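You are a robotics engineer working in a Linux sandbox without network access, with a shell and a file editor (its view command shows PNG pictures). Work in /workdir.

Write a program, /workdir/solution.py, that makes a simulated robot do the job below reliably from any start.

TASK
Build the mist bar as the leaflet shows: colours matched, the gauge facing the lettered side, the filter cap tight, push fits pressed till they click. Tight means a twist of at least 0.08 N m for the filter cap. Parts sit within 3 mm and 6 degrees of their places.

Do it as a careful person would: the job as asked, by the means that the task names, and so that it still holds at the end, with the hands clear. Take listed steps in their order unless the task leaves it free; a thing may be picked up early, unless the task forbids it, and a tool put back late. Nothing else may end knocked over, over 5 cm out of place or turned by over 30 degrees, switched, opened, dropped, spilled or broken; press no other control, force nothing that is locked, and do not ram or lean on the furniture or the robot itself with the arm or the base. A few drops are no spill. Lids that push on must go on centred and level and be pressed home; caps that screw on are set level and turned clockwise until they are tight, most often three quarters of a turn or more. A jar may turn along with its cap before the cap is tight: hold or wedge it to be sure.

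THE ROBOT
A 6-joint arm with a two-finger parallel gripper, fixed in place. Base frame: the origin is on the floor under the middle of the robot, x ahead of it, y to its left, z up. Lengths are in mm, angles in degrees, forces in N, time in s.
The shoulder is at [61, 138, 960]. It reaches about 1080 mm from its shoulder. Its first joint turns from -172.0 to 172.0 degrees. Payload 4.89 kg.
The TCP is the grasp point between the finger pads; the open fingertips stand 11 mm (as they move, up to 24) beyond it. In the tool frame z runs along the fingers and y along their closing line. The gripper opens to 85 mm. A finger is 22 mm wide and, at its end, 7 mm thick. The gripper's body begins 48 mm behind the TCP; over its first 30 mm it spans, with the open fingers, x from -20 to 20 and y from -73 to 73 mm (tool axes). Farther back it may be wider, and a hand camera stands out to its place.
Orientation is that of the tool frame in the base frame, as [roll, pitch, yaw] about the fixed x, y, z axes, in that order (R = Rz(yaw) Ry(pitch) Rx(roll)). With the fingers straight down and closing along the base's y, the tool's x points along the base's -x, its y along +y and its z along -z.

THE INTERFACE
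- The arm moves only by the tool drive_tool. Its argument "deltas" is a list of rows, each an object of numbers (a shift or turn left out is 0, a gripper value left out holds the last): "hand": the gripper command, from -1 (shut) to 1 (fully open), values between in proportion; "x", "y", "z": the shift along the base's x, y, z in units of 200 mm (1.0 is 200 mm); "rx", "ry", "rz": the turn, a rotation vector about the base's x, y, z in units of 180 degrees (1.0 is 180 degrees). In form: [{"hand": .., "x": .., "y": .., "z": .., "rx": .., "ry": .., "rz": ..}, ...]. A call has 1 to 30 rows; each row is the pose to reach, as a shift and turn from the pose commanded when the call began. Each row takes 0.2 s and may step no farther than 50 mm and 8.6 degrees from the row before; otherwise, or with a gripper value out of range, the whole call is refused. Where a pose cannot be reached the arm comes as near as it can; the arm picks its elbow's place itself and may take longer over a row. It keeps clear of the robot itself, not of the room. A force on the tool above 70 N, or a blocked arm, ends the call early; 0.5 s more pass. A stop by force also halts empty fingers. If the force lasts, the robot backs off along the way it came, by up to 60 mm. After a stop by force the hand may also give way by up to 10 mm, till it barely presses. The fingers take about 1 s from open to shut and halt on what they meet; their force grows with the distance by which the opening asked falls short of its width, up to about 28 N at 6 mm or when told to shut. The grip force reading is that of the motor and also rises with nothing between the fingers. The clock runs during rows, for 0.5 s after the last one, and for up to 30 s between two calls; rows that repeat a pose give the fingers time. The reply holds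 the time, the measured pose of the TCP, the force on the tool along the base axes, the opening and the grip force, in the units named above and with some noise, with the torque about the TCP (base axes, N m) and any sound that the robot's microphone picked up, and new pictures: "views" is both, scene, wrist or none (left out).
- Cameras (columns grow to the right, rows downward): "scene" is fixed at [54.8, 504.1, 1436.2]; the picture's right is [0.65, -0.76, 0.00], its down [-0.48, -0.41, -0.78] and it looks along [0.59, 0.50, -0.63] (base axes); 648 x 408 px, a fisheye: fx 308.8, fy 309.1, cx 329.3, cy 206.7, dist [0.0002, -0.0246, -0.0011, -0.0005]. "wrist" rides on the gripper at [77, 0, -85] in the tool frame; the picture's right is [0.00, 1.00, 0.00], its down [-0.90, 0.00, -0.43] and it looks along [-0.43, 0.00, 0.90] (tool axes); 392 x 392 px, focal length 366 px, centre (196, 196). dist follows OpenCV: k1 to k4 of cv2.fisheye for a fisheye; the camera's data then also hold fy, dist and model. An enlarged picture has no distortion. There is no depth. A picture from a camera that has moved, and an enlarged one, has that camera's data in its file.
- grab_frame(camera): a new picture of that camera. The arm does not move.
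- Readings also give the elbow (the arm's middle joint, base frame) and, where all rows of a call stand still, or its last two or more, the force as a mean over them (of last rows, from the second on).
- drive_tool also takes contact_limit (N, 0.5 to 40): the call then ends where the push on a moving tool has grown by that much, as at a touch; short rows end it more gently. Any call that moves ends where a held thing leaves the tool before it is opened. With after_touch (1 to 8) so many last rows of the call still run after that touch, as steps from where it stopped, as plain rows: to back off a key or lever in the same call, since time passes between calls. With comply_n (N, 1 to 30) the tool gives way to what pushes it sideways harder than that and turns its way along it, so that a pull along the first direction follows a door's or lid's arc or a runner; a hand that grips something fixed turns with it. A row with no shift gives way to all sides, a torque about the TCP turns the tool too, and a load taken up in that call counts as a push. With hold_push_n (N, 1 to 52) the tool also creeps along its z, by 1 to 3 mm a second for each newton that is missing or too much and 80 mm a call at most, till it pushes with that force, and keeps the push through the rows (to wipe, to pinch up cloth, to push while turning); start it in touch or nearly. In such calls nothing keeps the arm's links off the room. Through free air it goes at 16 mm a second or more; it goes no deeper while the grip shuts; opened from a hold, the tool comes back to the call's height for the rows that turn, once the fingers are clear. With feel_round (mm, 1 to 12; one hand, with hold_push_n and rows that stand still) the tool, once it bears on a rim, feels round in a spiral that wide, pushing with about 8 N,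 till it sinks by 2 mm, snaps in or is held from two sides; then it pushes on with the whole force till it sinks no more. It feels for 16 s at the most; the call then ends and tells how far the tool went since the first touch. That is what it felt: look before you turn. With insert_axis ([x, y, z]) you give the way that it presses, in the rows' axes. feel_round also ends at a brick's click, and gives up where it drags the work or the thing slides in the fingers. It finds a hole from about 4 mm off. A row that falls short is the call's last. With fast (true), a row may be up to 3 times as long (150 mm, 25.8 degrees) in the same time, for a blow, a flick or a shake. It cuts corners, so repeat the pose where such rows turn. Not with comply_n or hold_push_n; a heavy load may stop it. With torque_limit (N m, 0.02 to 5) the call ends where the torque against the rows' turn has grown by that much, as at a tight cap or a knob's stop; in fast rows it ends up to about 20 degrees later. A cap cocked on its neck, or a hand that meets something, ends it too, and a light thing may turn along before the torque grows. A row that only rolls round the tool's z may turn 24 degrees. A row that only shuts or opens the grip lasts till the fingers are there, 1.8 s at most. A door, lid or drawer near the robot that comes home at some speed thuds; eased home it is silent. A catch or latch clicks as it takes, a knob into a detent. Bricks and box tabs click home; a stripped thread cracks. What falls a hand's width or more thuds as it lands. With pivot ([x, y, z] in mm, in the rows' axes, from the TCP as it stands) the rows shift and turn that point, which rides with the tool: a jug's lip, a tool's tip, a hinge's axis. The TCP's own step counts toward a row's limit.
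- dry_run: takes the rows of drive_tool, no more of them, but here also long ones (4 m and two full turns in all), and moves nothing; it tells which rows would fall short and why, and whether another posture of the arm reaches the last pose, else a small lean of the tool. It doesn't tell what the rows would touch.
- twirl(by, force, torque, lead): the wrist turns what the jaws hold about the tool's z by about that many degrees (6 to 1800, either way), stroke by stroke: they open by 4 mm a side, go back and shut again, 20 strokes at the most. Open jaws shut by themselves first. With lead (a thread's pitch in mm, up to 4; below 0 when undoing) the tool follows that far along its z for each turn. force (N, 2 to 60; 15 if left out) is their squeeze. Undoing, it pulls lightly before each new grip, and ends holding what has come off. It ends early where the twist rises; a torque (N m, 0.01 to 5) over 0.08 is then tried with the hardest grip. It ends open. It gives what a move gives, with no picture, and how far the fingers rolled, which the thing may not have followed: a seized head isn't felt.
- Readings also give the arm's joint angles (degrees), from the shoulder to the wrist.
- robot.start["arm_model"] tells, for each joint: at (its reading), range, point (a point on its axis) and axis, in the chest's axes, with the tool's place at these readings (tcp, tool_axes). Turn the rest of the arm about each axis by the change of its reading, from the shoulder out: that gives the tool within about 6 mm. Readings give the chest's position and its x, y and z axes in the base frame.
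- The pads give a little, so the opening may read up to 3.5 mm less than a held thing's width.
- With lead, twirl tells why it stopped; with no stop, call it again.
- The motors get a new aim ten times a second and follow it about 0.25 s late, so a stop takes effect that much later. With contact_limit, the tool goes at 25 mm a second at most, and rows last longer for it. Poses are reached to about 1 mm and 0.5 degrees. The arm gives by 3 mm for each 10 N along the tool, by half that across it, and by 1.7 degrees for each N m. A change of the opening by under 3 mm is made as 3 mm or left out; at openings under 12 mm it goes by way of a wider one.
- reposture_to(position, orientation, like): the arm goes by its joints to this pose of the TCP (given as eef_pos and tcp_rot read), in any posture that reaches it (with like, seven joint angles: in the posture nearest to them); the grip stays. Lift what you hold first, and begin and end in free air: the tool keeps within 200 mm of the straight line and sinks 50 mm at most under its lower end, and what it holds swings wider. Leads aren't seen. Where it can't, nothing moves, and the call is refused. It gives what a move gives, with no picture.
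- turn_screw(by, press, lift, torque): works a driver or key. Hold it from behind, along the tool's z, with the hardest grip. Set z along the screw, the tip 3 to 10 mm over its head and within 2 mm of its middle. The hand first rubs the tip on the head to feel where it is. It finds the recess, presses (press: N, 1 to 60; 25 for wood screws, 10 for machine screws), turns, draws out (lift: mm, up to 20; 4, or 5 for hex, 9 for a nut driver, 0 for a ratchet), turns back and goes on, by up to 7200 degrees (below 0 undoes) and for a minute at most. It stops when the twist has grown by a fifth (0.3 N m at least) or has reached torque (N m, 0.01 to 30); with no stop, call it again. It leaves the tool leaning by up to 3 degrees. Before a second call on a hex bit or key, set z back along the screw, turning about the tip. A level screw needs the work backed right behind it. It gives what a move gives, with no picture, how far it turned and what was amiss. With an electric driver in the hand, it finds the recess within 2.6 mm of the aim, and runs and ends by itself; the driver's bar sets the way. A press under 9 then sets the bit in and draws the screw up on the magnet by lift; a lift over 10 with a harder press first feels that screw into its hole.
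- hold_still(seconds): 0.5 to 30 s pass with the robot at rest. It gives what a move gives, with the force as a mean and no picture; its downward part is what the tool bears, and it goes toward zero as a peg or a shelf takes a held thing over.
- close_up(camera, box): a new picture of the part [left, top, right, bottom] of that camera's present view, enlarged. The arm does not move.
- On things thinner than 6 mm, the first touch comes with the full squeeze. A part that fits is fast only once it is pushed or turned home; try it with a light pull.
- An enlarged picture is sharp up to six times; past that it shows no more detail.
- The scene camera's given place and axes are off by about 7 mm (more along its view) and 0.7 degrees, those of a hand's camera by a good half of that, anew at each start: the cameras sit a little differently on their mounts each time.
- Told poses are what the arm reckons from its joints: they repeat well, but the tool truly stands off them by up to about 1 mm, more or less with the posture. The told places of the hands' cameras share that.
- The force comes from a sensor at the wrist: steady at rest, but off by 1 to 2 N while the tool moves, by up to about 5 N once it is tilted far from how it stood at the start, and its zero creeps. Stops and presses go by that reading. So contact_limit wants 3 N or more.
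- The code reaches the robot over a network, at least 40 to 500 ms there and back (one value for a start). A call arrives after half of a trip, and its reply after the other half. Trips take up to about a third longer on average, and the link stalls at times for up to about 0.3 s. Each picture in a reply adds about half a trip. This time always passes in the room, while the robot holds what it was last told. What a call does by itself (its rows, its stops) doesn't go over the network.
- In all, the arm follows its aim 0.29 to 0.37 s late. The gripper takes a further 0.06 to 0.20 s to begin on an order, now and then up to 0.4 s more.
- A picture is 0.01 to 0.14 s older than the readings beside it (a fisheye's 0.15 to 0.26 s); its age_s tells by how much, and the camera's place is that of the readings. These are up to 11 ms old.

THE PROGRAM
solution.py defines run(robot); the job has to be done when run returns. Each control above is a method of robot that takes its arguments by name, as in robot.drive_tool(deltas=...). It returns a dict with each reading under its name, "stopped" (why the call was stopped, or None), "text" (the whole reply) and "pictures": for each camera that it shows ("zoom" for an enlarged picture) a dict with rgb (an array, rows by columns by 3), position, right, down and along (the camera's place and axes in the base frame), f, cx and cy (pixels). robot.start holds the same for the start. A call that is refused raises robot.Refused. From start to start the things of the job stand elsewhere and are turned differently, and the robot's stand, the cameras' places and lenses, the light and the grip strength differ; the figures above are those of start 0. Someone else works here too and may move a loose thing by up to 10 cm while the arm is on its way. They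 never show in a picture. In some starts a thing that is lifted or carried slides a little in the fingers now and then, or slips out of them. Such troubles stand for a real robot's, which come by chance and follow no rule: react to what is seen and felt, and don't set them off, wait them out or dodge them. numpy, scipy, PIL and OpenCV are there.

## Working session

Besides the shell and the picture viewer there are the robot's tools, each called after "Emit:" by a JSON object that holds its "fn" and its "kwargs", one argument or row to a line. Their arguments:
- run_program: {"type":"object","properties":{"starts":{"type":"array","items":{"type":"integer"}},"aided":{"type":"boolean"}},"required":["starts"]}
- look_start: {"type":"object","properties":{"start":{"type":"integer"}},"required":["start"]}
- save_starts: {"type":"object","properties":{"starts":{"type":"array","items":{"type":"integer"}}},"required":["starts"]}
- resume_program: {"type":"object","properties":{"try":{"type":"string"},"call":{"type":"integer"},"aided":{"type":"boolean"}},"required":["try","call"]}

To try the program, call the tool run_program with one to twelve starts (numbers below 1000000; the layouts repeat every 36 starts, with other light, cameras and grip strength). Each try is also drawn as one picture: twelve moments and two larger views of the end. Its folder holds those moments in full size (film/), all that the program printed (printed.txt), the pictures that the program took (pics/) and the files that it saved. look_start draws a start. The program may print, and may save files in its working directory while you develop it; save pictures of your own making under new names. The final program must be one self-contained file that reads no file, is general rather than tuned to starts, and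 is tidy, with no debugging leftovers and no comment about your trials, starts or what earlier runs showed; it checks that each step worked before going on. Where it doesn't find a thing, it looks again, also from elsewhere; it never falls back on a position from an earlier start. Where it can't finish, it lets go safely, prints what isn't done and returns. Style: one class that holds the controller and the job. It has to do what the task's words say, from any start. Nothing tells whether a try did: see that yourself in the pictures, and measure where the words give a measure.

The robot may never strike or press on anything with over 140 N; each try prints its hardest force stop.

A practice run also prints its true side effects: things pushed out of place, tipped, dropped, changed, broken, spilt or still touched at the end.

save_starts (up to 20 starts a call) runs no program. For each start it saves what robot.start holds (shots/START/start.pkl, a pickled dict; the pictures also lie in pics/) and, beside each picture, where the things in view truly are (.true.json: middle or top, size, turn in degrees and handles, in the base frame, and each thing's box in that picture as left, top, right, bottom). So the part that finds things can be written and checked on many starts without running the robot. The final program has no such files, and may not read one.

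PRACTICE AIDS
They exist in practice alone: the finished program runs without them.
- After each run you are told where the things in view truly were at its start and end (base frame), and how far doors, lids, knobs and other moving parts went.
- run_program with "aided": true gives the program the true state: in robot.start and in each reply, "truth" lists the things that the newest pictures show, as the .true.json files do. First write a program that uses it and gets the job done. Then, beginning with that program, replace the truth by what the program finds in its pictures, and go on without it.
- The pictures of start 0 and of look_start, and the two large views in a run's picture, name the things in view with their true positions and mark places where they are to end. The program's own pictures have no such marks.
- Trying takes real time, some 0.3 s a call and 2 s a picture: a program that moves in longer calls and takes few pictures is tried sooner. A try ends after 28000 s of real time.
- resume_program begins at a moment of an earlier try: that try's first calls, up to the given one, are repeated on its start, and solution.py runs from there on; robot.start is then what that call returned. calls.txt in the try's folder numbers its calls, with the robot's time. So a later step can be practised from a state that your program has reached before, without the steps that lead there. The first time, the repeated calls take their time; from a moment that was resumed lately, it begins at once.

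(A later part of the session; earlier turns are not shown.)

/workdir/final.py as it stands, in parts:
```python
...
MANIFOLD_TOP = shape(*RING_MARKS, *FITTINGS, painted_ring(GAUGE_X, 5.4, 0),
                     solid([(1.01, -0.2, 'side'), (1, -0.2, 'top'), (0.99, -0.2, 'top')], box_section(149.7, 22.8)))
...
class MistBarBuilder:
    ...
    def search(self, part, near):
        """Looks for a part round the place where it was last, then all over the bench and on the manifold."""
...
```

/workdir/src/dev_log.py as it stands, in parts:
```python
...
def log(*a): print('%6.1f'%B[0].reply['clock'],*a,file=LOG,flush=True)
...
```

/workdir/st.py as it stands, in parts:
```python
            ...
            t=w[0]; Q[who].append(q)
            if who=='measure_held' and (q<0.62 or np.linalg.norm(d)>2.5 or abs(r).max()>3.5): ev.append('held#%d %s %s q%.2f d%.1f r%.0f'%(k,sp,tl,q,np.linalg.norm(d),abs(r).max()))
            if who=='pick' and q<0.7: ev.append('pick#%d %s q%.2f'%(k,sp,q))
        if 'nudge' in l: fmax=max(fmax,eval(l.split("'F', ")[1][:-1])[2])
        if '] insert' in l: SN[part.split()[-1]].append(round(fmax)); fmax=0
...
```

Emit:
{"fn": "run_program", "kwargs": {
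  "starts": [225,227,228,229,231,232,233,234,235,236]
}}

```text
start 225: the program ran to its end; ended at 1077 s after 410 calls; force stops 0; side effects: none; picture: runs/019_start225/film.png
truly, at the start (base frame, mm): mist bar manifold middle [644.0, 439.0, 760.0], turned 139.0 degrees; filter cartridge middle [739.0, 615.0, 754.0], turned -141.0 degrees; riser pipe middle [857.0, 267.0, 739.0], turned -104.0 degrees; mist nozzle middle [940.0, 280.0, 741.0], turned 41.0 degrees; riser pipe middle [851.0, 222.0, 763.0], turned -46.0 degrees; mist nozzle middle [645.0, 293.0, 741.0], turned 53.0 degrees; riser pipe middle [892.0, 179.0, 769.0], turned -46.0 degrees; mist nozzle middle [820.0, 300.0, 741.0], turned -137.0 degrees; filter cap middle [645.0, 611.0, 747.0], turned 158.0 degrees; valve wheel middle [531.0, 385.0, 743.0], turned 11.0 degrees; pressure gauge middle [571.0, 685.0, 741.0], turned 151.0 degrees
truly, at the end (base frame, mm): mist bar manifold middle [642.0, 437.0, 760.0], turned 140.0 degrees; riser pipe middle [657.0, 424.0, 782.0], turned -172.0 degrees; mist nozzle middle [657.0, 424.0, 811.0], turned -153.0 degrees; riser pipe middle [619.0, 457.0, 788.0], turned -32.0 degrees; mist nozzle middle [619.0, 456.0, 823.0], turned -124.0 degrees; riser pipe middle [581.0, 489.0, 794.0], turned -27.0 degrees; mist nozzle middle [581.0, 489.0, 836.0], turned 106.0 degrees; filter cap middle [734.0, 360.0, 786.0], turned 142.0 degrees; valve wheel middle [695.0, 392.0, 789.0], turned -40.0 degrees; pressure gauge middle [543.0, 521.0, 788.0], turned 139.0 degrees; mist bar board middle [687.0, 446.0, 732.0], turned -46.0 degrees
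truly, parts that move: saucers drawer slides from 0 (shut) to 270 (open) mm: 0 at the start, 0 to 0 on the way, 0 at the end
The mist bar is built.

start 227: the program ran to its end; ended at 1122 s after 438 calls; force stops 0; side effects: none; picture: runs/019_start227/film.png
truly, at the start (base frame, mm): mist bar manifold middle [627.0, 459.0, 760.0], turned -45.0 degrees; filter cartridge middle [349.0, 645.0, 754.0], turned 74.0 degrees; riser pipe middle [743.0, 275.0, 739.0], turned -44.0 degrees; mist nozzle middle [795.0, 453.0, 741.0], turned -97.0 degrees; riser pipe middle [808.0, 243.0, 763.0], turned -45.0 degrees; mist nozzle middle [459.0, 378.0, 729.0], turned -81.0 degrees; riser pipe middle [851.0, 200.0, 769.0], turned -45.0 degrees; mist nozzle middle [585.0, 263.0, 729.0], turned -139.0 degrees; filter cap middle [558.0, 692.0, 747.0], turned 11.0 degrees; valve wheel middle [723.0, 649.0, 731.0], turned 162.0 degrees; pressure gauge middle [479.0, 506.0, 741.0], turned -9.0 degrees; mist bar board middle [638.0, 462.0, 732.0], turned -45.0 degrees
truly, at the end (base frame, mm): mist bar manifold middle [629.0, 457.0, 760.0], turned -45.0 degrees; riser pipe middle [615.0, 471.0, 782.0], turned -65.0 degrees; mist nozzle middle [615.0, 471.0, 812.0], turned 124.0 degrees; riser pipe middle [650.0, 436.0, 788.0], turned -51.0 degrees; mist nozzle middle [650.0, 436.0, 823.0], turned -148.0 degrees; riser pipe middle [686.0, 400.0, 794.0], turned -47.0 degrees; mist nozzle middle [686.0, 400.0, 836.0], turned -66.0 degrees; filter cap middle [544.0, 542.0, 786.0], turned 9.0 degrees; valve wheel middle [579.0, 506.0, 789.0], turned 90.0 degrees; pressure gauge middle [721.0, 365.0, 788.0], turned -44.0 degrees; mist bar board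 middle [639.0, 462.0, 732.0], turned -45.0 degrees
truly, parts that move: saucers drawer slides from 0 (shut) to 270 (open) mm: 0 at the start, 0 to 0 on the way, 0 at the end
The mist bar is built.

start 228: the program ran to its end; ended at 1243 s after 487 calls; force stops 0; side effects: none; picture: runs/019_start228/film.png
truly, at the start (base frame, mm): mist bar manifold middle [676.0, 533.0, 760.0], turned -52.0 degrees; filter cartridge middle [525.0, 691.0, 754.0], turned -155.0 degrees; riser pipe middle [874.0, 335.0, 739.0], turned 118.0 degrees; mist nozzle middle [563.0, 358.0, 729.0], turned 152.0 degrees; riser pipe middle [847.0, 289.0, 763.0], turned -47.0 degrees; mist nozzle middle [865.0, 432.0, 741.0], turned 180.0 degrees; riser pipe middle [887.0, 245.0, 769.0], turned -47.0 degrees; mist nozzle middle [659.0, 422.0, 741.0], turned 88.0 degrees; filter cap middle [520.0, 753.0, 747.0], turned -172.0 degrees; valve wheel middle [639.0, 736.0, 743.0], turned -82.0 degrees; pressure gauge middle [430.0, 758.0, 741.0], turned -174.0 degrees
truly, at the end (base frame, mm): mist bar manifold middle [676.0, 531.0, 760.0], turned -52.0 degrees; riser pipe middle [664.0, 547.0, 782.0], turned -129.0 degrees; mist nozzle middle [664.0, 547.0, 811.0], turned 130.0 degrees; riser pipe middle [694.0, 507.0, 788.0], turned -45.0 degrees; mist nozzle middle [694.0, 507.0, 823.0], turned 66.0 degrees; riser pipe middle [725.0, 468.0, 794.0], turned -45.0 degrees; mist nozzle middle [725.0, 468.0, 835.0], turned -156.0 degrees; filter cap middle [602.0, 626.0, 786.0], turned 171.0 degrees; valve wheel middle [633.0, 586.0, 789.0], turned -142.0 degrees; pressure gauge middle [756.0, 428.0, 788.0], turned -53.0 degrees; mist bar board middle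 [686.0, 515.0, 732.0], turned -47.0 degrees
truly, parts that move: saucers drawer slides from 0 (shut) to 270 (open) mm: 0 at the start, 0 to 0 on the way, 0 at the end
The mist bar is built.

start 229: the program ran to its end; ended at 2015 s after 693 calls; force stops 0; side effects: none; picture: runs/019_start229/film.png
truly, at the start (base frame, mm): mist bar manifold middle [543.0, 538.0, 760.0], turned -42.0 degrees; filter cartridge middle [394.0, 716.0, 754.0], turned -96.0 degrees; riser pipe middle [728.0, 269.0, 739.0], turned -60.0 degrees; mist nozzle middle [847.0, 355.0, 741.0], turned 95.0 degrees; riser pipe middle [737.0, 333.0, 763.0], turned -42.0 degrees; mist nozzle middle [783.0, 165.0, 729.0], turned 134.0 degrees; riser pipe middle [782.0, 293.0, 769.0], turned -42.0 degrees; mist nozzle middle [499.0, 428.0, 741.0], turned 55.0 degrees; filter cap middle [259.0, 615.0, 747.0], turned 137.0 degrees; valve wheel middle [524.0, 758.0, 743.0], turned -106.0 degrees; pressure gauge middle [598.0, 588.0, 741.0], turned -164.0 degrees
truly, at the end (base frame, mm): mist bar manifold middle [544.0, 538.0, 760.0], turned -42.0 degrees; riser pipe middle [530.0, 551.0, 782.0], turned -116.0 degrees; mist nozzle middle [530.0, 551.0, 811.0], turned -125.0 degrees; riser pipe middle [567.0, 518.0, 788.0], turned -8.0 degrees; mist nozzle middle [567.0, 518.0, 823.0], turned -141.0 degrees; riser pipe middle [604.0, 485.0, 794.0], turned -6.0 degrees; mist nozzle middle [604.0, 485.0, 835.0], turned -142.0 degrees; filter cap middle [455.0, 618.0, 786.0], turned 156.0 degrees; valve wheel middle [492.0, 585.0, 789.0], turned -176.0 degrees; pressure gauge middle [642.0, 452.0, 788.0], turned -42.0 degrees; mist bar board middle [554.0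, 542.0, 732.0], turned -42.0 degrees; mist bar leaflet middle [857.0, 772.0, 853.0], turned -55.0 degrees
truly, parts that move: saucers drawer slides from 0 (shut) to 270 (open) mm: 0 at the start, 0 to 0 on the way, 0 at the end
The mist bar is built.

start 231: the program ran to its end; ended at 1067 s after 397 calls; force stops 0; side effects: none; picture: runs/019_start231/film.png
truly, at the start (base frame, mm): mist bar manifold middle [521.0, 505.0, 760.0], turned 138.0 degrees; filter cartridge middle [312.0, 544.0, 754.0], turned 82.0 degrees; riser pipe middle [782.0, 315.0, 739.0], turned 169.0 degrees; mist nozzle middle [782.0, 482.0, 741.0], turned 130.0 degrees; riser pipe middle [717.0, 298.0, 763.0], turned -46.0 degrees; mist nozzle middle [366.0, 549.0, 742.0], turned 87.0 degrees; riser pipe middle [759.0, 255.0, 769.0], turned -46.0 degrees; mist nozzle middle [774.0, 418.0, 742.0], turned 175.0 degrees; filter cap middle [353.0, 646.0, 747.0], turned 32.0 degrees; valve wheel middle [547.0, 710.0, 743.0], turned -145.0 degrees; pressure gauge middle [224.0, 595.0, 732.0], turned -45.0 degrees; mist bar board middle [551.0, 519.0, 732.0], turned -46.0 degrees
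truly, at the end (base frame, mm): mist bar manifold middle [520.0, 504.0, 760.0], turned 138.0 degrees; riser pipe middle [534.0, 491.0, 782.0], turned 98.0 degrees; mist nozzle middle [534.0, 491.0, 811.0], turned -162.0 degrees; riser pipe middle [497.0, 525.0, 788.0], turned -2.0 degrees; mist nozzle middle [497.0, 525.0, 823.0], turned -106.0 degrees; riser pipe middle [460.0, 558.0, 794.0], turned 9.0 degrees; mist nozzle middle [460.0, 559.0, 835.0], turned -142.0 degrees; filter cap middle [608.0, 425.0, 786.0], turned -41.0 degrees; valve wheel middle [571.0, 458.0, 789.0], turned 139.0 degrees; pressure gauge middle [423.0, 592.0, 788.0], turned 138.0 degrees; mist bar board middle [551.0, 519.0, 732.0], turned -46.0 degrees
The mist bar is built.

start 232: the program ran to its end; ended at 1046 s after 406 calls; force stops 0; side effects: none; picture: runs/019_start232/film.png
truly, at the start (base frame, mm): mist bar manifold middle [513.0, 490.0, 760.0], turned -46.0 degrees; filter cartridge middle [250.0, 645.0, 754.0], turned -12.0 degrees; riser pipe middle [693.0, 313.0, 739.0], turned 118.0 degrees; riser pipe middle [690.0, 271.0, 763.0], turned -46.0 degrees; riser pipe middle [732.0, 228.0, 769.0], turned -46.0 degrees; mist nozzle middle [560.0, 260.0, 741.0], turned 31.0 degrees; filter cap middle [544.0, 623.0, 747.0], turned 70.0 degrees; valve wheel middle [415.0, 359.0, 732.0], turned 55.0 degrees; pressure gauge middle [497.0, 682.0, 741.0], turned -34.0 degrees; plant guide card middle [958.0, -216.0, 829.0], turned -113.0 degrees; clip jar lid middle [982.0, -311.0, 879.0], turned to 220.0 degrees (shut 0.0, open 220.0); paper napkin middle [964.0, -249.0, 760.0], its own corners [[958.0, -129.0, 760.0], [844.0, -256.0, 760.0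], [970.0, -369.0, 760.0], [1084.0, -243.0, 760.0]], 100% lying open; plastic beaker middle [900.0, -364.0, 801.0], turned -135.0 degrees
truly, at the end (base frame, mm): mist bar manifold middle [513.0, 488.0, 760.0], turned -46.0 degrees; mist nozzle middle [499.0, 501.0, 811.0], turned -139.0 degrees; riser pipe middle [534.0, 466.0, 788.0], turned -31.0 degrees; mist nozzle middle [534.0, 467.0, 824.0], turned -132.0 degrees; riser pipe middle [569.0, 430.0, 794.0], turned -38.0 degrees; mist nozzle middle [569.0, 430.0, 835.0], turned 176.0 degrees; filter cap middle [430.0, 574.0, 786.0], turned 68.0 degrees; valve wheel middle [465.0, 538.0, 789.0], turned -1.0 degrees; pressure gauge middle [603.0, 394.0, 788.0], turned -46.0 degrees; mist bar board middle [524.0, 493.0, 732.0], turned -46.0 degrees
truly, parts that move: clip jar lid turns from 0 (shut) to 220 (open) degrees: 220 at the start, 220 to 220 on the way, 220 at the end
The mist bar is built.

start 233: the program ran to its end; ended at 1055 s after 397 calls; force stops 0; side effects: none; picture: runs/019_start233/film.png
truly, at the start (base frame, mm): mist bar manifold middle [576.0, 581.0, 760.0], turned -68.0 degrees; filter cartridge middle [531.0, 383.0, 728.0], turned -44.0 degrees; riser pipe middle [728.0, 361.0, 739.0], turned -139.0 degrees; mist nozzle middle [489.0, 473.0, 741.0], turned -132.0 degrees; riser pipe middle [773.0, 349.0, 763.0], turned -45.0 degrees; mist nozzle middle [596.0, 303.0, 729.0], turned -109.0 degrees; riser pipe middle [815.0, 306.0, 769.0], turned -45.0 degrees; mist nozzle middle [670.0, 397.0, 741.0], turned -18.0 degrees; filter cap middle [414.0, 784.0, 747.0], turned 60.0 degrees; valve wheel middle [858.0, 413.0, 743.0], turned -174.0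 degrees; pressure gauge middle [261.0, 675.0, 741.0], turned 141.0 degrees; mist bar board middle [603.0, 568.0, 732.0], turned -45.0 degrees
truly, at the end (base frame, mm): mist bar manifold middle [576.0, 580.0, 760.0], turned -68.0 degrees; riser pipe middle [569.0, 598.0, 782.0], turned -38.0 degrees; mist nozzle middle [569.0, 598.0, 811.0], turned -123.0 degrees; riser pipe middle [588.0, 552.0, 788.0], turned -33.0 degrees; mist nozzle middle [588.0, 552.0, 823.0], turned -147.0 degrees; riser pipe middle [607.0, 506.0, 794.0], turned -36.0 degrees; mist nozzle middle [607.0, 506.0, 835.0], turned -30.0 degrees; filter cap middle [530.0, 691.0, 786.0], turned 36.0 degrees; valve wheel middle [550.0, 645.0, 789.0], turned -113.0 degrees; pressure gauge middle [626.0, 460.0, 788.0], turned -68.0 degrees; mist bar board middle [603.0, 568.0, 732.0], turned -45.0 degrees
The mist bar is built.

start 234: the program ran to its end; ended at 985 s after 406 calls; force stops 0; side effects: none; picture: runs/019_start234/film.png
truly, at the start (base frame, mm): mist bar manifold middle [628.0, 550.0, 760.0], turned 96.0 degrees; filter cartridge middle [496.0, 381.0, 754.0], turned -53.0 degrees; riser pipe middle [732.0, 292.0, 739.0], turned 108.0 degrees; mist nozzle middle [764.0, 378.0, 741.0], turned 117.0 degrees; riser pipe middle [773.0, 278.0, 763.0], turned -45.0 degrees; mist nozzle middle [589.0, 235.0, 729.0], turned -10.0 degrees; riser pipe middle [815.0, 235.0, 769.0], turned -45.0 degrees; filter cap middle [289.0, 665.0, 747.0], turned 104.0 degrees; valve wheel middle [861.0, 349.0, 743.0], turned 13.0 degrees; pressure gauge middle [455.0, 468.0, 741.0], turned -113.0 degrees; mist bar board middle [603.0, 497.0, 732.0], turned -45.0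 degrees
truly, at the end (base frame, mm): mist bar manifold middle [627.0, 549.0, 760.0], turned 96.0 degrees; riser pipe middle [629.0, 529.0, 782.0], turned 145.0 degrees; mist nozzle middle [630.0, 529.0, 811.0], turned -106.0 degrees; riser pipe middle [624.0, 579.0, 788.0], turned -29.0 degrees; mist nozzle middle [624.0, 579.0, 824.0], turned -158.0 degrees; riser pipe middle [619.0, 629.0, 794.0], turned -50.0 degrees; mist nozzle middle [619.0, 628.0, 836.0], turned 160.0 degrees; filter cap middle [640.0, 430.0, 786.0], turned 46.0 degrees; valve wheel middle [634.0, 479.0, 789.0], turned 51.0 degrees; pressure gauge middle [614.0, 678.0, 788.0], turned 96.0 degrees; mist bar board middle [603.0, 497.0, 732.0], turned -45.0 degrees; mist bar leaflet middle [974.0, 795.0, 853.0], turned -46.0 degrees
The mist bar is built.

start 235: the program ran to its end; ended at 1100 s after 420 calls; force stops 0; side effects: none; picture: runs/019_start235/film.png
truly, at the start (base frame, mm): mist bar manifold middle [705.0, 495.0, 760.0], turned -48.0 degrees; filter cartridge middle [462.0, 546.0, 754.0], turned -12.0 degrees; riser pipe middle [841.0, 293.0, 739.0], turned 24.0 degrees; mist nozzle middle [856.0, 122.0, 741.0], turned -26.0 degrees; riser pipe middle [874.0, 270.0, 763.0], turned -48.0 degrees; mist nozzle middle [683.0, 233.0, 729.0], turned 122.0 degrees; riser pipe middle [914.0, 226.0, 769.0], turned -48.0 degrees; mist nozzle middle [750.0, 335.0, 741.0], turned 74.0 degrees; filter cap middle [357.0, 542.0, 735.0], turned 57.0 degrees; valve wheel middle [768.0, 595.0, 743.0], turned -10.0 degrees; pressure gauge middle [573.0, 758.0, 741.0], turned 14.0 degrees
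truly, at the end (base frame, mm): mist bar manifold middle [705.0, 494.0, 760.0], turned -48.0 degrees; riser pipe middle [692.0, 509.0, 782.0], turned -131.0 degrees; mist nozzle middle [692.0, 509.0, 811.0], turned -122.0 degrees; riser pipe middle [726.0, 472.0, 788.0], turned -59.0 degrees; mist nozzle middle [726.0, 472.0, 823.0], turned -146.0 degrees; riser pipe middle [759.0, 435.0, 794.0], turned -43.0 degrees; mist nozzle middle [759.0, 435.0, 835.0], turned -178.0 degrees; filter cap middle [625.0, 583.0, 786.0], turned 21.0 degrees; valve wheel middle [659.0, 546.0, 789.0], turned -48.0 degrees; pressure gauge middle [793.0, 398.0, 788.0], turned -47.0 degrees; mist bar board middle [716.0, 498.0, 732.0], turned -48.0 degrees
The mist bar is built.

start 236: the program ran to its end; ended at 1121 s after 430 calls; force stops 0; side effects: none; picture: runs/019_start236/film.png
truly, at the start (base frame, mm): mist bar manifold middle [639.0, 477.0, 760.0], turned -45.0 degrees; filter cartridge middle [529.0, 700.0, 754.0], turned -67.0 degrees; riser pipe middle [825.0, 214.0, 739.0], turned -53.0 degrees; mist nozzle middle [663.0, 180.0, 729.0], turned 149.0 degrees; riser pipe middle [819.0, 261.0, 763.0], turned -45.0 degrees; mist nozzle middle [892.0, 257.0, 741.0], turned -118.0 degrees; riser pipe middle [861.0, 219.0, 769.0], turned -45.0 degrees; mist nozzle middle [822.0, 67.0, 729.0], turned 11.0 degrees; filter cap middle [394.0, 645.0, 747.0], turned -125.0 degrees; valve wheel middle [804.0, 506.0, 743.0], turned -77.0 degrees; pressure gauge middle [560.0, 409.0, 741.0], turned 93.0 degrees
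truly, at the end (base frame, mm): mist bar manifold middle [639.0, 478.0, 760.0], turned -45.0 degrees; riser pipe middle [625.0, 491.0, 782.0], turned -103.0 degrees; mist nozzle middle [625.0, 491.0, 811.0], turned 115.0 degrees; riser pipe middle [660.0, 456.0, 788.0], turned -39.0 degrees; mist nozzle middle [660.0, 456.0, 823.0], turned -138.0 degrees; riser pipe middle [696.0, 421.0, 794.0], turned -53.0 degrees; mist nozzle middle [696.0, 421.0, 835.0], turned -50.0 degrees; filter cap middle [554.0, 562.0, 786.0], turned -127.0 degrees; valve wheel middle [589.0, 527.0, 789.0], turned -135.0 degrees; pressure gauge middle [731.0, 385.0, 788.0], turned -45.0 degrees; mist bar board middle [650.0, 480.0, 732.0], turned -45.0 degrees
truly, parts that move: saucers drawer slides from 0 (shut) to 270 (open) mm: 0 at the start, 0 to 0 on the way, 0 at the end
The mist bar is built.
```

```bash
cd /workdir; cp final.py tmp/final_v3.py; python - <<'E'
s=open('st.py').read()
s=s.replace("""            if who=='measure_held' and (q<0.62 or np.linalg.norm(d)>2.5 or abs(r).max()>3.5): ev.append('held#%d %s %s q%.2f d%.1f r%.0f'%(k,sp,tl,q,np.linalg.norm(d),abs(r).max()))
""","")
s=s.replace("""        if 'nudge' in l:""","""        m=re.search(r"measure_held \\((\\w+|np.\\w+), '#(\\d+)', 'q0 ([\\d.]+)', 'best', (\\[.*?\\]), (.*?), 'tip', (\\[.*?\\]), 'rot', (\\[.*?\\])",l)
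        if m:
            tip,rot=np.array(eval(m[6])),np.array(eval(m[7]))
            if 'False' in m[1] or np.linalg.norm(tip)>2.5: ev.append('held#%s %s %s q%s>%s d%.1f r%.0f%s'%(m[2],sp,tl,m[3],re.sub('np.float64|[\\\\[\\\\]()]','',m[5]),np.linalg.norm(tip),abs(rot).max(),' DOUBT'*('False' in m[1])))
        if '] set_aside' in l: ev.append(w[0]+' ASIDE '+sp)
        if 'nudge' in l:""")
open('st.py','w').write(s)
E
grep -m2 '] measure_held' runs/019_start225/log.txt; python st.py 019 30 | cut -c1-900
```

```text
 317.7 [105] measure_held (np.True_, '#5', 'q0 0.85', 'best', [6], [np.float64(0.88)], 'tip', [0.2, -0.3, 0.2], 'rot', [0.2, 0.8, -0.1])
 363.2 [125] measure_held (np.True_, '#11', 'q0 0.62', 'best', [10], [np.float64(0.69)], 'tip', [0.2, 0.0, 0.4], 'rot', [0.5, 1.7, 0.0])
start225 1077.4 120 plans 13 | pick#10 fcap q0.63; feel ynoz; feel bnoz
start227 1121.7 121 plans 15 | SLIP@277.3 fcar; 301.7 search True; pick#25 rris q0.25; 578.6 pick False; 596.5 search True; feel rris; feel ynoz; pick#62 ggau q0.03; 965.6 pick False; 985.5 search True; held#64 ggau 45>45 w40 q0.71>0.89 d4.2 r3; held#67 ggau 0>0 w18 q0.69>0.88 d7.2 r9; feel ggau
start228 1243.4 139 plans 17 | pick#10 fcap q0.57; pick#48 ynoz q0.00; 787.2 pick False; 810.6 search True; feel bnoz; feel ggau; thud@1071.5; pick#68 ggau q0.12; 1082.2 pick False; 1138.2 search True; pick#69 ggau q0.65
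start229 2015.3 252 plans 18 | pick#4 fcar q0.18; 300.3 pick False; 379.6 search True; pick#5 fcar q0.43; 406.7 pick False; 543.8 search True; 604.9 seen_at_seat False; pick#12 fcar q0.69; feel rnoz; feel ynoz; feel bnoz; SLIP@1341.8 ggau; 1347.9 pick False; 1370.4 search True; feel ggau; 1442.1 pick False; 1942.8 search True
start231 1066.7 123 plans 13 | pick#10 fcap q0.06; 320.4 pick False; 349.1 search True; pick#11 fcap q0.69; feel rnoz; held#58 bnoz 30>60 w19 q0.68>0.81 d4.3 r4; feel bnoz
start232 1045.9 117 plans 14 | pick#10 fcap q0.68; pick#16 vwhe q0.57; SLIP@715.3 rnoz; 739.2 search True; held#50 ynoz 29>59 w19 q0.69>0.85 d3.9 r3; feel ynoz; pick#55 bnoz q0.00; 871.1 pick False; 884.7 search True; feel bnoz; held#63 ggau 0>0 w40 q0.46>0.79 d5.7 r7
start233 1054.7 95 plans 12 | feel rnoz; feel ynoz; feel bnoz
start234 985.4 101 plans 13 | held#11 fcap 0>0 w36 q0.39>0.66 d3.3 r1; held#43 rnoz 30>60 w19 q0.66>0.82 d4.9 r2; feel rnoz; pick#56 bnoz q0.33; 841.1 pick False; 857.7 search True; feel bnoz; held#64 ggau 44>45 w40 q0.37>0.88 d5.2 r3; reach@983.6
start235 1099.9 105 plans 12 | feel rnoz; feel ynoz; feel bnoz
start236 1120.5 121 plans 15 | pick#10 fcap q0.67; pick#42 rnoz q0.00; 741.9 pick False; 762.0 search True; feel ynoz
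find_bench [0.49 0.49 0.49 0.54 0.74]
calibrate [0.7  0.72 0.77 0.83 0.86]
get_bearings [0.34 0.35 0.4  0.5  0.68]
pick [0.   0.25 0.75 0.87 0.95]
measure_held [0.35 0.6  0.66 0.77 0.89]
track_manifold [0.47 0.62 0.67 0.8  0.91]
seen_at_seat [0.49 0.57 0.61 0.72 0.82]
cartridge [0, 0, 0, 0, 0, 0, 0, 0, 0, 0, 0]
cap [0, 0, 0, 0, 0, 0, 0, 0, 0, 0]
wheel [22, 22, 23, 23, 23, 23, 23, 23, 24, 25]
riser [12, 14, 14, 14, 14, 14, 14, 14, 15, 15, 15, 15, 15, 15, 15, 15, 16, 16, 16, 16, 16, 16, 17, 17, 17, 17, 17, 18, 19, 19]
nozzle [10, 10, 11, 11, 11, 12, 12, 12, 12, 12, 12, 12, 12, 12, 12, 12, 12, 12, 13, 13, 13, 13, 13, 13, 13, 13, 14, 14, 14, 14]
gauge [0, 0, 0, 0, 8, 16, 17, 18, 18, 18, 18, 19, 19, 20, 21, 30]
```

View /workdir/runs/019_start229/film.png

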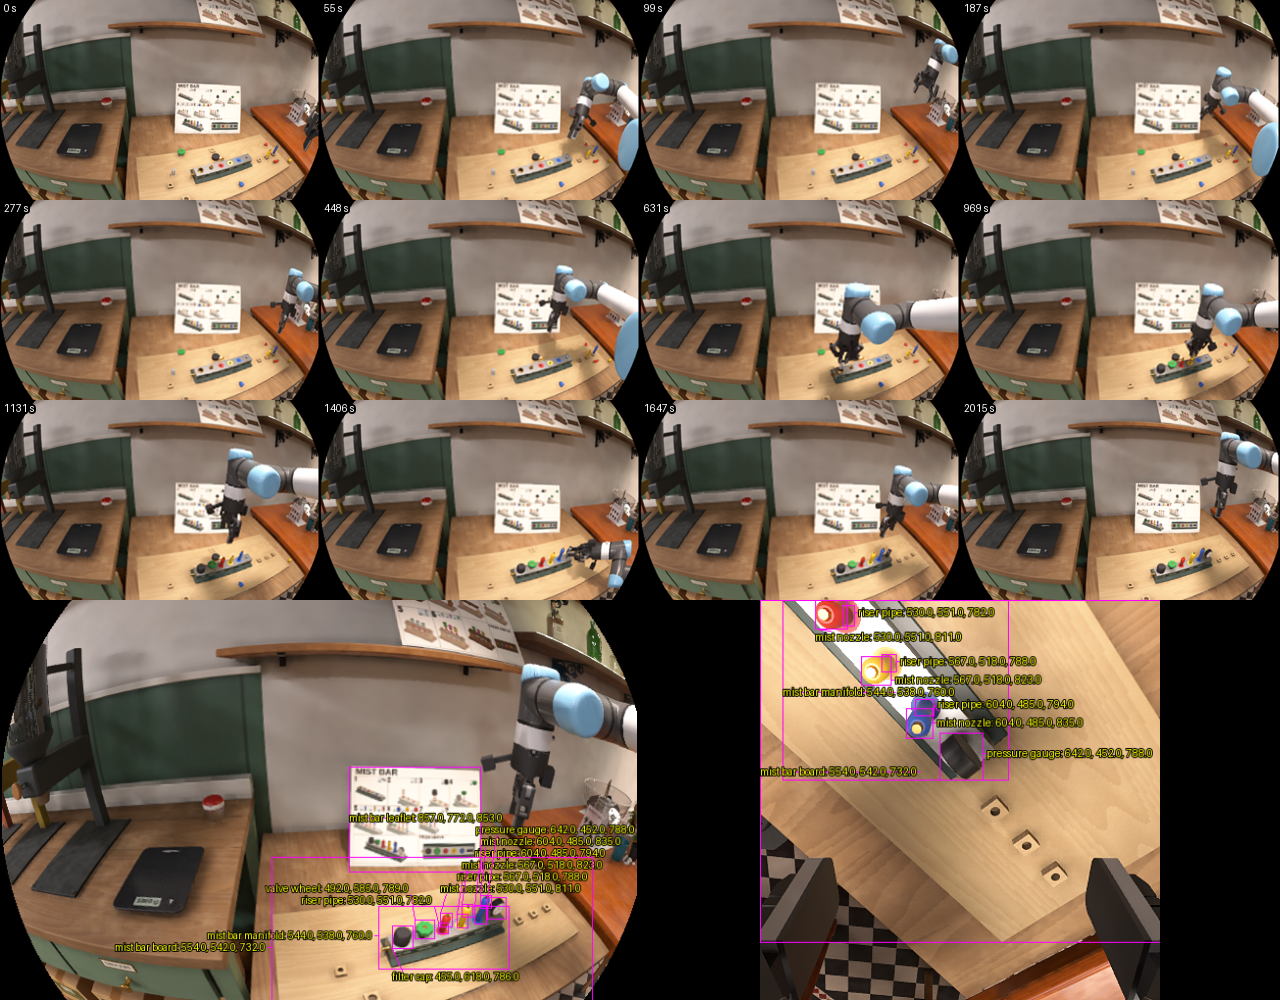

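```bash
cd /workdir && sed -i 's/np\\.float64//g' lg.sh; cat > lg.sh <<'E'
# lg.sh RUN FROMPATTERN [TO] : compact log
sed -n "/$2/,/${3:-ZZZZ}/p" runs/$1/log.txt | grep -v 'nudge\|force on the tool changed\|has_room True\|fit#[0-9]* measure_held' | tr -d ",'" | sed 's/np.float64//g; s/np\.//g; s/ \+/ /g; s/-0\.0\b/0/g; s/\b0\.0\b/0/g; s/\[[^]]*\]|moment.*\(the tool went[^|]*\).*/FEEL \1/; s/MANIFOLD_TOP //; s/shown /s/' | cut -c1-140
E
sh lg.sh 019_start229 'get_bearings (' 'add filter cartridge'; echo ......; sh lg.sh 019_start229 'add blue nozzle'
```

```text
 286.3 [91] get_bearings (True [])
 286.3 [91] secure None
 286.3 [91] plan filter cartridge tilt 21>8 w44 cost2.6/16.3 open 6060 halt [643.3 339.9 740.1 -103.4 90.0]
 300.3 fit#4 pick filter cartridge q0.18 s132 d [2.0 -2.9 0] rot [0 0 -20.6]
 300.3 [93] pick filter cartridge False
 322.4 rec filter cartridge q0.41 c0.95 m844 [885.8 562.7 727.0] tilt 89 pics [42 43]
 322.4 rec filter cap q0.20 c0.98 m673 [891.3 567.1 744.4] tilt 77 pics [42 43]
 322.4 rec gauge q0.17 c0.98 m618 [904.1 573.6 737.1] tilt 104 pics [42 43]
 379.6 rec filter cartridge q0.55 c0.97 m1055 [886.1 562.9 727.3] tilt 88 pics [52 53]
 379.6 rec filter cap q0.25 c0.98 m776 [889.1 569.1 747.2] tilt 84 pics [52 53]
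 379.6 rec gauge q0.42 c0.94 m981 [878.8 573.4 749.1] tilt 19 pics [52 53]
 379.6 [121] search filter cartridge True
 379.6 [121] plan filter cartridge tilt 25>4 w44 cost2.7/16.8 open 6060 halt [627.0 366.4 740.1 166.6 90.0]
 399.4 fit#5 pick filter cartridge q0.43 s130 d [0.9 0.1 0] rot [0 0 0.2]
 402.5 [125] lower (18.4 F [-1.4 -0.5 -0.1] gap 60.5)
 406.7 [128] pick filter cartridge False
 428.6 rec filter cartridge q0.43 c0.93 m744 [893.5 567.0 728.7] tilt 82 pics [56 57]
 428.6 rec filter cap q0.25 c0.96 m485 [897.3 573.2 745.6] tilt 84 pics [56 57]
 428.6 rec gauge q0.18 c0.97 m395 [916.0 568.7 736.6] tilt 102 pics [56 57]
 448.5 rec filter cartridge q0.00 c-1.00 m-195 [741.2 576.0 758.6] tilt 23 pics [58 59]
 448.5 rec filter cap q0.01 c-1.00 m-571 [745.8 573.7 763.4] tilt 47 pics [58 59]
 448.5 rec gauge q0.20 c-1.00 m-209 [742.1 584.6 756.2] tilt 11 pics [58 59]
 465.3 rec filter cartridge q0.02 c-1.00 m-149 [671.4 489.2 758.6] tilt 30 pics [60 61]
 465.3 rec filter cap q0.07 c-1.00 m-233 [676.8 488.2 746.4] tilt 164 pics [60 61]
 465.3 rec gauge q0.05 c-1.00 m-51 [679.2 493.9 756.4] tilt 139 pics [60 61]
 523.7 rec filter cartridge q0.37 c0.82 m563 [893.6 566.7 728.5] tilt 96 pics [70 71]
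 523.7 rec filter cap q0.18 c0.93 m328 [905.9 567.9 737.6] tilt 160 pics [70 71]
 523.7 rec gauge q0.18 c0.93 m348 [916.1 568.3 736.8] tilt 106 pics [70 71]
 543.8 rec filter cartridge q0.81 c0.81 m670 [394.5 716.2 754.0] tilt 179 pics [72 73]
 543.8 rec filter cap q0.09 c-0.36 m-67 [403.3 720.6 745.3] tilt 152 pics [72 73]
 543.8 rec gauge q0.14 c-0.07 m-3 [397.1 716.6 752.8] tilt 165 pics [72 73]
 543.8 [171] search filter cartridge True
 543.8 [171] plan filter cartridge tilt 0>0 w16 cost1.4/5.5 open 3232 final
 564.5 fit#6 pick filter cartridge q0.94 s130 d [0.4 -0.4 0] rot [0 0 0.2]
 569.0 [176] lower (-0.1 F [-1.0 0.7 0] gap 32.5)
 573.5 [178] pick filter cartridge True
 576.8 [180] measure_held (True_ #7 q0 0.81 best [0] [(0.81)] tip [0.2 -0.1 0] rot [0 0.3 0])
 576.8 fit#8 track_manifold q0.74 s324 d [0.6 0.6 0] rot [0 0 0]
 583.0 [184] lower (0.1 F [0.7 0.1 -0.2] gap 15.7)
 583.0 [184] ease_in 0.1
 583.0 [184] insert filter cartridge True
 583.0 [184] fit_in filter cartridge True
 586.7 [186] carry filter cartridge (True left at [-125.3 0.3 15.1])
 586.7 [186] carry filter cartridge (True array([454.30054486 618.06659063 785.19536761]))
 604.9 fit#9 track_manifold q0.63 s928 d [0.2 -0.2 -0.4] rot [0 0 -0.1]
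 604.9 fit#10 seen_at_seat filter cartridge q0.53 s118 d [-1.4 -0.1 0.3] rot [-1.8 3.7 3.0]
 604.9 fit#11 seen_at_seat filter cartridge q0.56 s132 d [-2.2 -0.3 -2.2] rot [-2.0 0.1 -1.5]
 604.9 [191] seen_at_seat filter cartridge False
 604.9 [191] plan filter cartridge tilt 2>0 w16 cost2.3/6.5 open 3232 final
 618.5 fit#12 pick filter cartridge q0.69 s68 d [2.0 -1.8 0] rot [0 0 1.6]
 622.4 [196] lower (0 F [0.3 0.2 0.2] gap 31.5)
 626.9 [198] pick filter cartridge True
 630.2 [200] measure_held (True_ #13 q0 0.47 best [2] [(0.78)] tip [-1.1 -0.5 1.0] rot [-1.3 -2.5 0])
 630.2 fit#14 track_manifold q0.71 s404 d [0.1 0.2 -0.2] rot [0 0 0]
 636.3 [204] lower (0 F [-0.7 0.1 0.2] gap 15.7)
 636.3 [204] ease_in 0
 636.3 [204] insert filter cartridge True
 636.3 [204] fit_in filter cartridge True
 639.6 [206] carry filter cartridge (True left at [-125.1 -0.3 15.0])
 639.6 [206] carry filter cartridge (True array([454.41930614 617.63038543 784.91842973]))
 647.6 fit#15 track_manifold q0.62 s905 d [-0.2 0.1 0.1] rot [0 0 0]
 647.6 fit#16 seen_at_seat filter cartridge q0.73 s117 d [-0.2 -0.4 0] rot [0.2 -1.5 0.5]
 647.6 fit#17 seen_at_seat filter cartridge q0.69 s118 d [-0.2 -0.4 -6.0] rot [0 -1.5 2.6]
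 647.6 [210] seen_at_seat filter cartridge True
 647.6 [210] add filter cartridge True
......
1317.2 [458] add blue nozzle True
1317.2 [458] plan gauge tilt 38>52 w40 cost2.0/13.7 open 5656 port
1336.1 fit#70 pick gauge q0.91 s199 d [0 -0.3 -0.1] rot [0 0 -0.2]
1339.9 [463] lower (0.2 F [1.4 2.3 1.0] gap 56.3)
1341.8 call 465 drive_tool stopped in row 7: the held thing left the tool; the commanded pose is now the measured one F [-0.6 1.3 1.1] gap 5
1347.9 [467] pick gauge False
1370.4 rec gauge q0.68 c0.72 m2174 [599.4 593.7 741.3] tilt 90 pics [130 131]
1370.4 [474] search gauge True
1370.4 [474] plan gauge tilt 30>60 w40 cost2.0/15.3 open 4956 port
1387.5 fit#71 pick gauge q0.90 s205 d [0.3 -0.1 -0.1] rot [0 0 -0.1]
1391.6 [479] lower (0.3 F [1.6 2.2 1.4] gap 49.3)
1396.4 [481] pick gauge True
1403.3 [483] measure_held (True_ #72 q0 0.86 best [0] [(0.86)] tip [-0.5 -0.8 0.1] rot [0 0.2 -0.3])
1403.3 fit#73 track_manifold q0.65 s394 d [0.5 0.2 0.1] rot [0 0 0]
1409.2 [487] lower (10.8 F [0.2 -0.5 -0.5] gap 39.9)
1412.2 [489] ease_in 10.7
1412.2 call 490 drive_tool .0 106.4 187.6 37.0 -52.8]|elbow: [378.9 62.9 1234.0]|joints allow a turn about the tools z of: [220.0 -120.0]|th
1416.1 [490] ease_in -2.5
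1416.1 [490] insert gauge True
1416.1 [490] fit_in gauge True
1420.4 [492] carry gauge (True left at [125.8 -1.2 18.1])
1420.4 [492] carry gauge (True array([643.02678232 451.97630479 788.18695031]))
1420.4 [492] plan gauge tilt 0>0 w18 cost1.4/5.8 open 3434 final
1427.9 fit#74 pick gauge q0.80 s146 d [-0.6 -1.0 0] rot [0 0 0.3]
1432.7 [496] lower (0 F [2.3 0.9 2.2] gap 34.3)
1438.4 [500] lower (-0.9 F [-0.7 -1.1 1.9] gap 17.8)
1442.1 [502] pick gauge False
1463.3 rec gauge q0.18 c0.97 m386 [916.2 568.7 736.6] tilt 101 pics [137 138]
1520.2 rec gauge q0.37 c0.93 m562 [886.3 578.2 748.7] tilt 20 pics [147 148]
1538.0 rec gauge q0.25 c0.90 m374 [883.2 579.8 753.0] tilt 27 pics [149 150]
1556.7 rec gauge q0.27 c0.00 m0 [145.4 796.5 746.5] tilt 18 pics [151 152]
1582.2 rec gauge q0.42 c0.67 m1236 [594.4 499.1 758.5] tilt 112 pics [155 156]
1597.1 rec gauge q0.30 c0.65 m663 [532.7 529.1 771.4] tilt 23 pics [157 158]
1610.2 rec gauge q0.22 c0.81 m939 [501.3 562.1 800.6] tilt 74 pics [159 160]
1626.4 rec gauge q0.29 c0.64 m790 [642.5 434.3 772.9] tilt 22 pics [161 162]
1641.1 rec gauge q0.34 c0.68 m1083 [641.9 436.4 768.1] tilt 11 pics [163 164]
1656.8 rec gauge q0.33 c0.63 m1040 [631.5 452.6 755.0] tilt 67 pics [165 166]
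1669.4 rec gauge q0.24 c0.89 m674 [495.7 554.6 781.9] tilt 20 pics [167 168]
1691.7 rec gauge q0.26 c0.84 m728 [521.2 571.3 743.7] tilt 86 pics [169 170]
1706.9 rec gauge q0.23 c0.86 m322 [612.9 495.3 743.5] tilt 100 pics [171 172]
1721.7 rec gauge q0.22 c0.65 m519 [519.2 571.5 766.9] tilt 75 pics [173 174]
1737.7 rec gauge q0.28 c0.29 m337 [569.7 527.9 754.9] tilt 92 pics [175 176]
1752.7 rec gauge q0.30 c0.86 m200 [504.8 595.6 736.4] tilt 93 pics [177 178]
1770.9 rec gauge q0.32 c0.94 m445 [884.3 577.7 753.1] tilt 25 pics [179 180]
1788.0 rec gauge q0.23 c0.57 m221 [886.9 567.0 748.8] tilt 45 pics [181 182]
1805.1 rec gauge q0.10 c0.07 m2 [876.2 562.2 751.7] tilt 140 pics [183 184]
1823.1 rec gauge q0.23 c0.98 m417 [902.4 579.9 738.6] tilt 109 pics [185 186]
1842.2 rec gauge q0.32 c0.71 m152 [468.1 630.8 755.0] tilt 133 pics [187 188]
1862.2 rec gauge q0.20 c0.77 m170 [864.2 589.2 765.6] tilt 12 pics [189 190]
1925.3 rec gauge q0.21 c0.96 m363 [905.0 579.4 737.9] tilt 111 pics [201 202]
1942.8 rec gauge q0.73 c0.46 m161 [642.5 452.3 787.9] tilt 0 pics [203 204]
1942.8 [662] search gauge True
1942.8 [662] plan gauge tilt 0>0 w18 cost1.5/5.8 open 3434 final
1952.1 fit#75 pick gauge q0.91 s146 d [-0.2 -0.3 0] rot [0 0 0]
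1956.7 [666] lower (-0.4 F [2.3 1.1 1.8] gap 33.9)
1962.4 [669] pick gauge True
1972.1 [672] measure_held (True_ #76 q0 0.77 best [2] [(0.78)] tip [0.1 -1.3 0.4] rot [0.3 0.2 -0.6])
1972.1 fit#77 track_manifold q0.74 s219 d [-0.7 -1.0 0] rot [0 0 -0.1]
1978.6 [676] lower (1.5 F [-0.2 0.3 0.8] gap 17.8)
1983.1 [679] ease_in 1.2
1986.2 call 682 drive_tool heard: snap F [-4.1 -0.2 18.6] gap 17.8
1987.7 [682] ease_in 5.3
1992.3 [685] insert gauge True
1992.3 [685] fit_in gauge True
1995.9 [687] carry gauge (True left at [124.5 -0.1 17.8])
1995.9 [687] carry gauge (True array([641.98315142 452.50363592 787.85929656]))
2012.2 fit#78 track_manifold q0.57 s648 d [0 -0.1 0.3] rot [0 0 0]
2012.2 fit#79 seen_at_seat gauge q0.76 s341 d [-0.2 0.1 0.3] rot [0.2 0.4 -0.1]
2012.2 fit#80 seen_at_seat gauge q0.76 s341 d [-0.2 0.1 -5.7] rot [0.2 0.4 -0.1]
2012.2 [692] seen_at_seat gauge True
2012.2 [692] add gauge True
2015.3 end cpu 252
```

```bash
cd /workdir && sh lg.sh 019_start228 'add yellow nozzle'; grep 'rec filter cartridge' runs/019_start229/log.txt | head -4 | cut -c1-140
```

```text
 864.6 [335] add yellow nozzle True
 864.6 [335] plan blue nozzle tilt 0>0 w19 cost2.0/14.7 open 3535 halt [571.0 489.7 741.3 87.7 90.0]
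 883.7 fit#55 pick red nozzle q0.82 s138 d [1.5 0.7 0] rot [0 0 0.8]
 886.9 [340] lower (-0.2 F [0.4 0 0.5] gap 34.8)
 891.0 [342] pick blue nozzle True
 896.3 [344] measure_held (True_ #56 q0 0.64 best [2] [(0.69)] tip [-1.1 0.9 -0.1] rot [0 1.2 0.5])
 901.0 [347] lower (2.9 F [1.1 0.2 0.5] gap 18.8)
 901.0 [347] lay_down True
 904.0 [349] carry blue nozzle (True left at [-21.4 -106.8 -28.1])
 904.0 [349] carry blue nozzle (True array([580.37074118 479.47557311 741.24764209]))
 904.0 [349] plan blue nozzle tilt 51>38 w19 cost2.3/8.6 open 3535 final
 909.8 fit#57 pick red nozzle q0.80 s122 d [1.1 -0.8 0] rot [0 0 0.3]
 913.2 [353] lower (0.1 F [1.0 -1.1 0.8] gap 34.8)
 917.0 [355] pick blue nozzle True
 923.2 [357] measure_held (True_ #58 q0 0.66 best [2] [(0.71)] tip [-0.1 0.2 0] rot [-1.0 2.3 0.8])
 923.2 fit#59 track_manifold q0.84 s467 d [0.6 2.3 -0.1] rot [0 0 -0.4]
 927.8 [361] lower (7.0 F [0.9 -0.3 0.5] gap 18.8)
 931.8 [364] ease_in 5.4
 931.8 call 365 drive_tool 45.0 0 94.4 180.2 95.6 5.3]|elbow: [322.9 145.0 1260.1]|joints allow a turn about the tools z of: [170.0 -180.0]|
 945.5 call 370 drive_tool heard: snap F [-2.3 -0.5 10.4] gap 18.8
 946.8 [370] ease_in -0.5
 946.8 [370] ease_in 4.5
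 949.5 [372] insert blue nozzle True
 949.5 [372] fit_in blue nozzle True
 952.7 [374] carry blue nozzle (True left at [76.5 -0.5 65.0])
 952.7 [374] carry blue nozzle (True array([724.42913682 468.30621071 834.71734151]))
 965.9 fit#60 track_manifold q0.81 s1039 d [0 -3.1 -0.3] rot [0 0 0.2]
 965.9 fit#61 seen_at_seat red nozzle q0.71 s261 d [-0.3 0 0.5] rot [0.6 -2.6 -1.1]
 965.9 fit#62 seen_at_seat red nozzle q0.72 s262 d [-0.3 0 -5.4] rot [0.6 -2.5 -4.4]
 965.9 [379] seen_at_seat blue nozzle True
 965.9 [379] add blue nozzle True
 965.9 [379] plan gauge tilt 0>0 w40 cost1.8/19.4 open 5656 halt [366.2 675.8 740.8 108.9 90.0]
 992.9 fit#63 pick gauge q0.80 s242 d [-0.7 0.3 -0.1] rot [0 0 0.3]
 996.3 [384] lower (-0.1 F [1.2 -0.2 1.5] gap 56.4)
1000.3 [386] pick gauge True
1005.6 [388] measure_held (True_ #64 q0 0.81 best [0] [(0.81)] tip [-0.5 0 0.1] rot [0.1 0 -0.3])
1010.5 [391] lower (3.3 F [1.2 0.5 2.0] gap 40.1)
1010.5 [391] lay_down True
1013.6 [393] carry gauge (True left at [-298.3 -128.1 -28.2])
1013.6 [393] carry gauge (True array([396.24983956 686.47935488 741.05539057]))
1013.6 [393] plan gauge tilt 37>52 w40 cost1.8/13.5 open 5656 port
1023.8 fit#65 pick gauge q0.91 s199 d [0.3 -0.3 0] rot [0 0 0.1]
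1027.1 [397] lower (-0.4 F [2.0 -0.7 2.8] gap 56.4)
1031.1 [399] pick gauge True
1039.4 [402] measure_held (True_ #66 q0 0.88 best [0] [(0.88)] tip [0 -0.4 -0.1] rot [0 0.4 -0.1])
1039.4 fit#67 track_manifold q0.76 s394 d [0.7 0.2 0] rot [0 0 -0.7]
1044.1 [406] lower (9.8 F [0.1 -0.3 0.1] gap 40.1)
1048.0 [409] ease_in 9.5
1048.0 call 410 drive_tool FEEL the tool went since the first touch: [-1.0 -0.6 -2.7]
1068.9 [413] ease_in 5.6
1071.5 [415] insert gauge True
1071.5 [415] fit_in gauge True
1071.5 call 416 drive_tool heard: thud F [-1.8 -1.3 -0.9] gap 56.4
1075.2 [417] carry gauge (True left at [125.0 -0.8 26.8])
1075.2 [417] carry gauge (True array([753.29726095 425.90495465 796.59904516]))
1075.2 [417] plan gauge tilt 0>0 w18 cost1.4/5.6 open 3434 final
1082.2 fit#68 pick gauge q0.12 s156 d [4.1 -3.7 0] rot [0 0 8.3]
1082.2 [419] pick gauge False
1138.2 rec gauge q0.53 c0.80 m1828 [821.2 490.2 740.2] tilt 92 pics [108 109]
1138.2 [442] search gauge True
1138.2 [442] plan gauge tilt 0>0 w40 cost2.6/18.4 open 5656 halt [560.2 511.9 740.9 48.2 90.0]
1163.0 fit#69 pick gauge q0.65 s227 d [-0.1 1.1 0] rot [0 0 0]
1166.0 [447] lower (0.1 F [1.6 1.3 1.0] gap 56.4)
1170.1 [449] pick gauge True
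1175.6 [451] measure_held (True_ #70 q0 0.74 best [0] [(0.74)] tip [-0.3 0.1 0.2] rot [-0.1 0.1 0.8])
1180.4 [454] lower (3.4 F [1.5 1.5 1.3] gap 39.5)
1180.4 [454] lay_down True
1183.2 [456] carry gauge (True left at [-89.9 -110.6 -28.3])
1183.2 [456] carry gauge (True array([537.13368113 533.25362641 741.3356866 ]))
1183.2 [456] plan gauge tilt 51>38 w40 cost1.9/11.6 open 5649 final
1190.4 fit#71 pick gauge q0.77 s231 d [-0.4 0.1 -0.1] rot [0 0 0.6]
1193.8 [460] lower (0.2 F [1.2 2.1 0.2] gap 56.4)
1197.8 [462] pick gauge True
1206.1 [465] measure_held (True_ #72 q0 0.89 best [2] [(0.9)] tip [-1.1 -1.0 0.5] rot [2.1 -1.0 -0.8])
1206.1 fit#73 track_manifold q0.87 s307 d [0.1 1.4 0] rot [0 0 0.2]
1211.2 [469] lower (1.1 F [2.3 -0.6 0.7] gap 40.1)
1216.5 [473] ease_in 0.7
1219.1 call 476 drive_tool heard: snap F [0.8 0.9 16.4] gap 40.1
1220.4 [476] ease_in 4.1
1224.4 [479] insert gauge True
1224.4 [479] fit_in gauge True
1227.7 [481] carry gauge (True left at [125.2 1.6 17.0])
1227.7 [481] carry gauge (True array([755.78296738 428.76306404 786.83762166]))
1240.8 fit#74 track_manifold q0.65 s672 d [-0.1 -1.1 -0.1] rot [0 0 0.4]
1240.8 fit#75 seen_at_seat gauge q0.70 s336 d [0 0.2 0.1] rot [0.3 0.7 -0.6]
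1240.8 fit#76 seen_at_seat gauge q0.70 s336 d [0 0.2 -5.9] rot [0.3 0.7 -0.6]
1240.8 [486] seen_at_seat gauge True
1240.8 [486] add gauge True
1243.4 end cpu 139
 130.6   rec filter cartridge q0.14 c0.96 m242 [596.7, 599.5, 747.4] tilt 50 pics [20, 21]
 151.8   rec filter cartridge q0.16 c0.69 m373 [255.3, 617.0, 751.3] tilt 62 pics [22, 23]
 191.7   rec filter cartridge q0.56 c0.97 m1016 [882.5, 565.6, 733.8] tilt 91 pics [26, 27]
 322.4   rec filter cartridge q0.41 c0.95 m844 [885.8, 562.7, 727.0] tilt 89 pics [42, 43]
```

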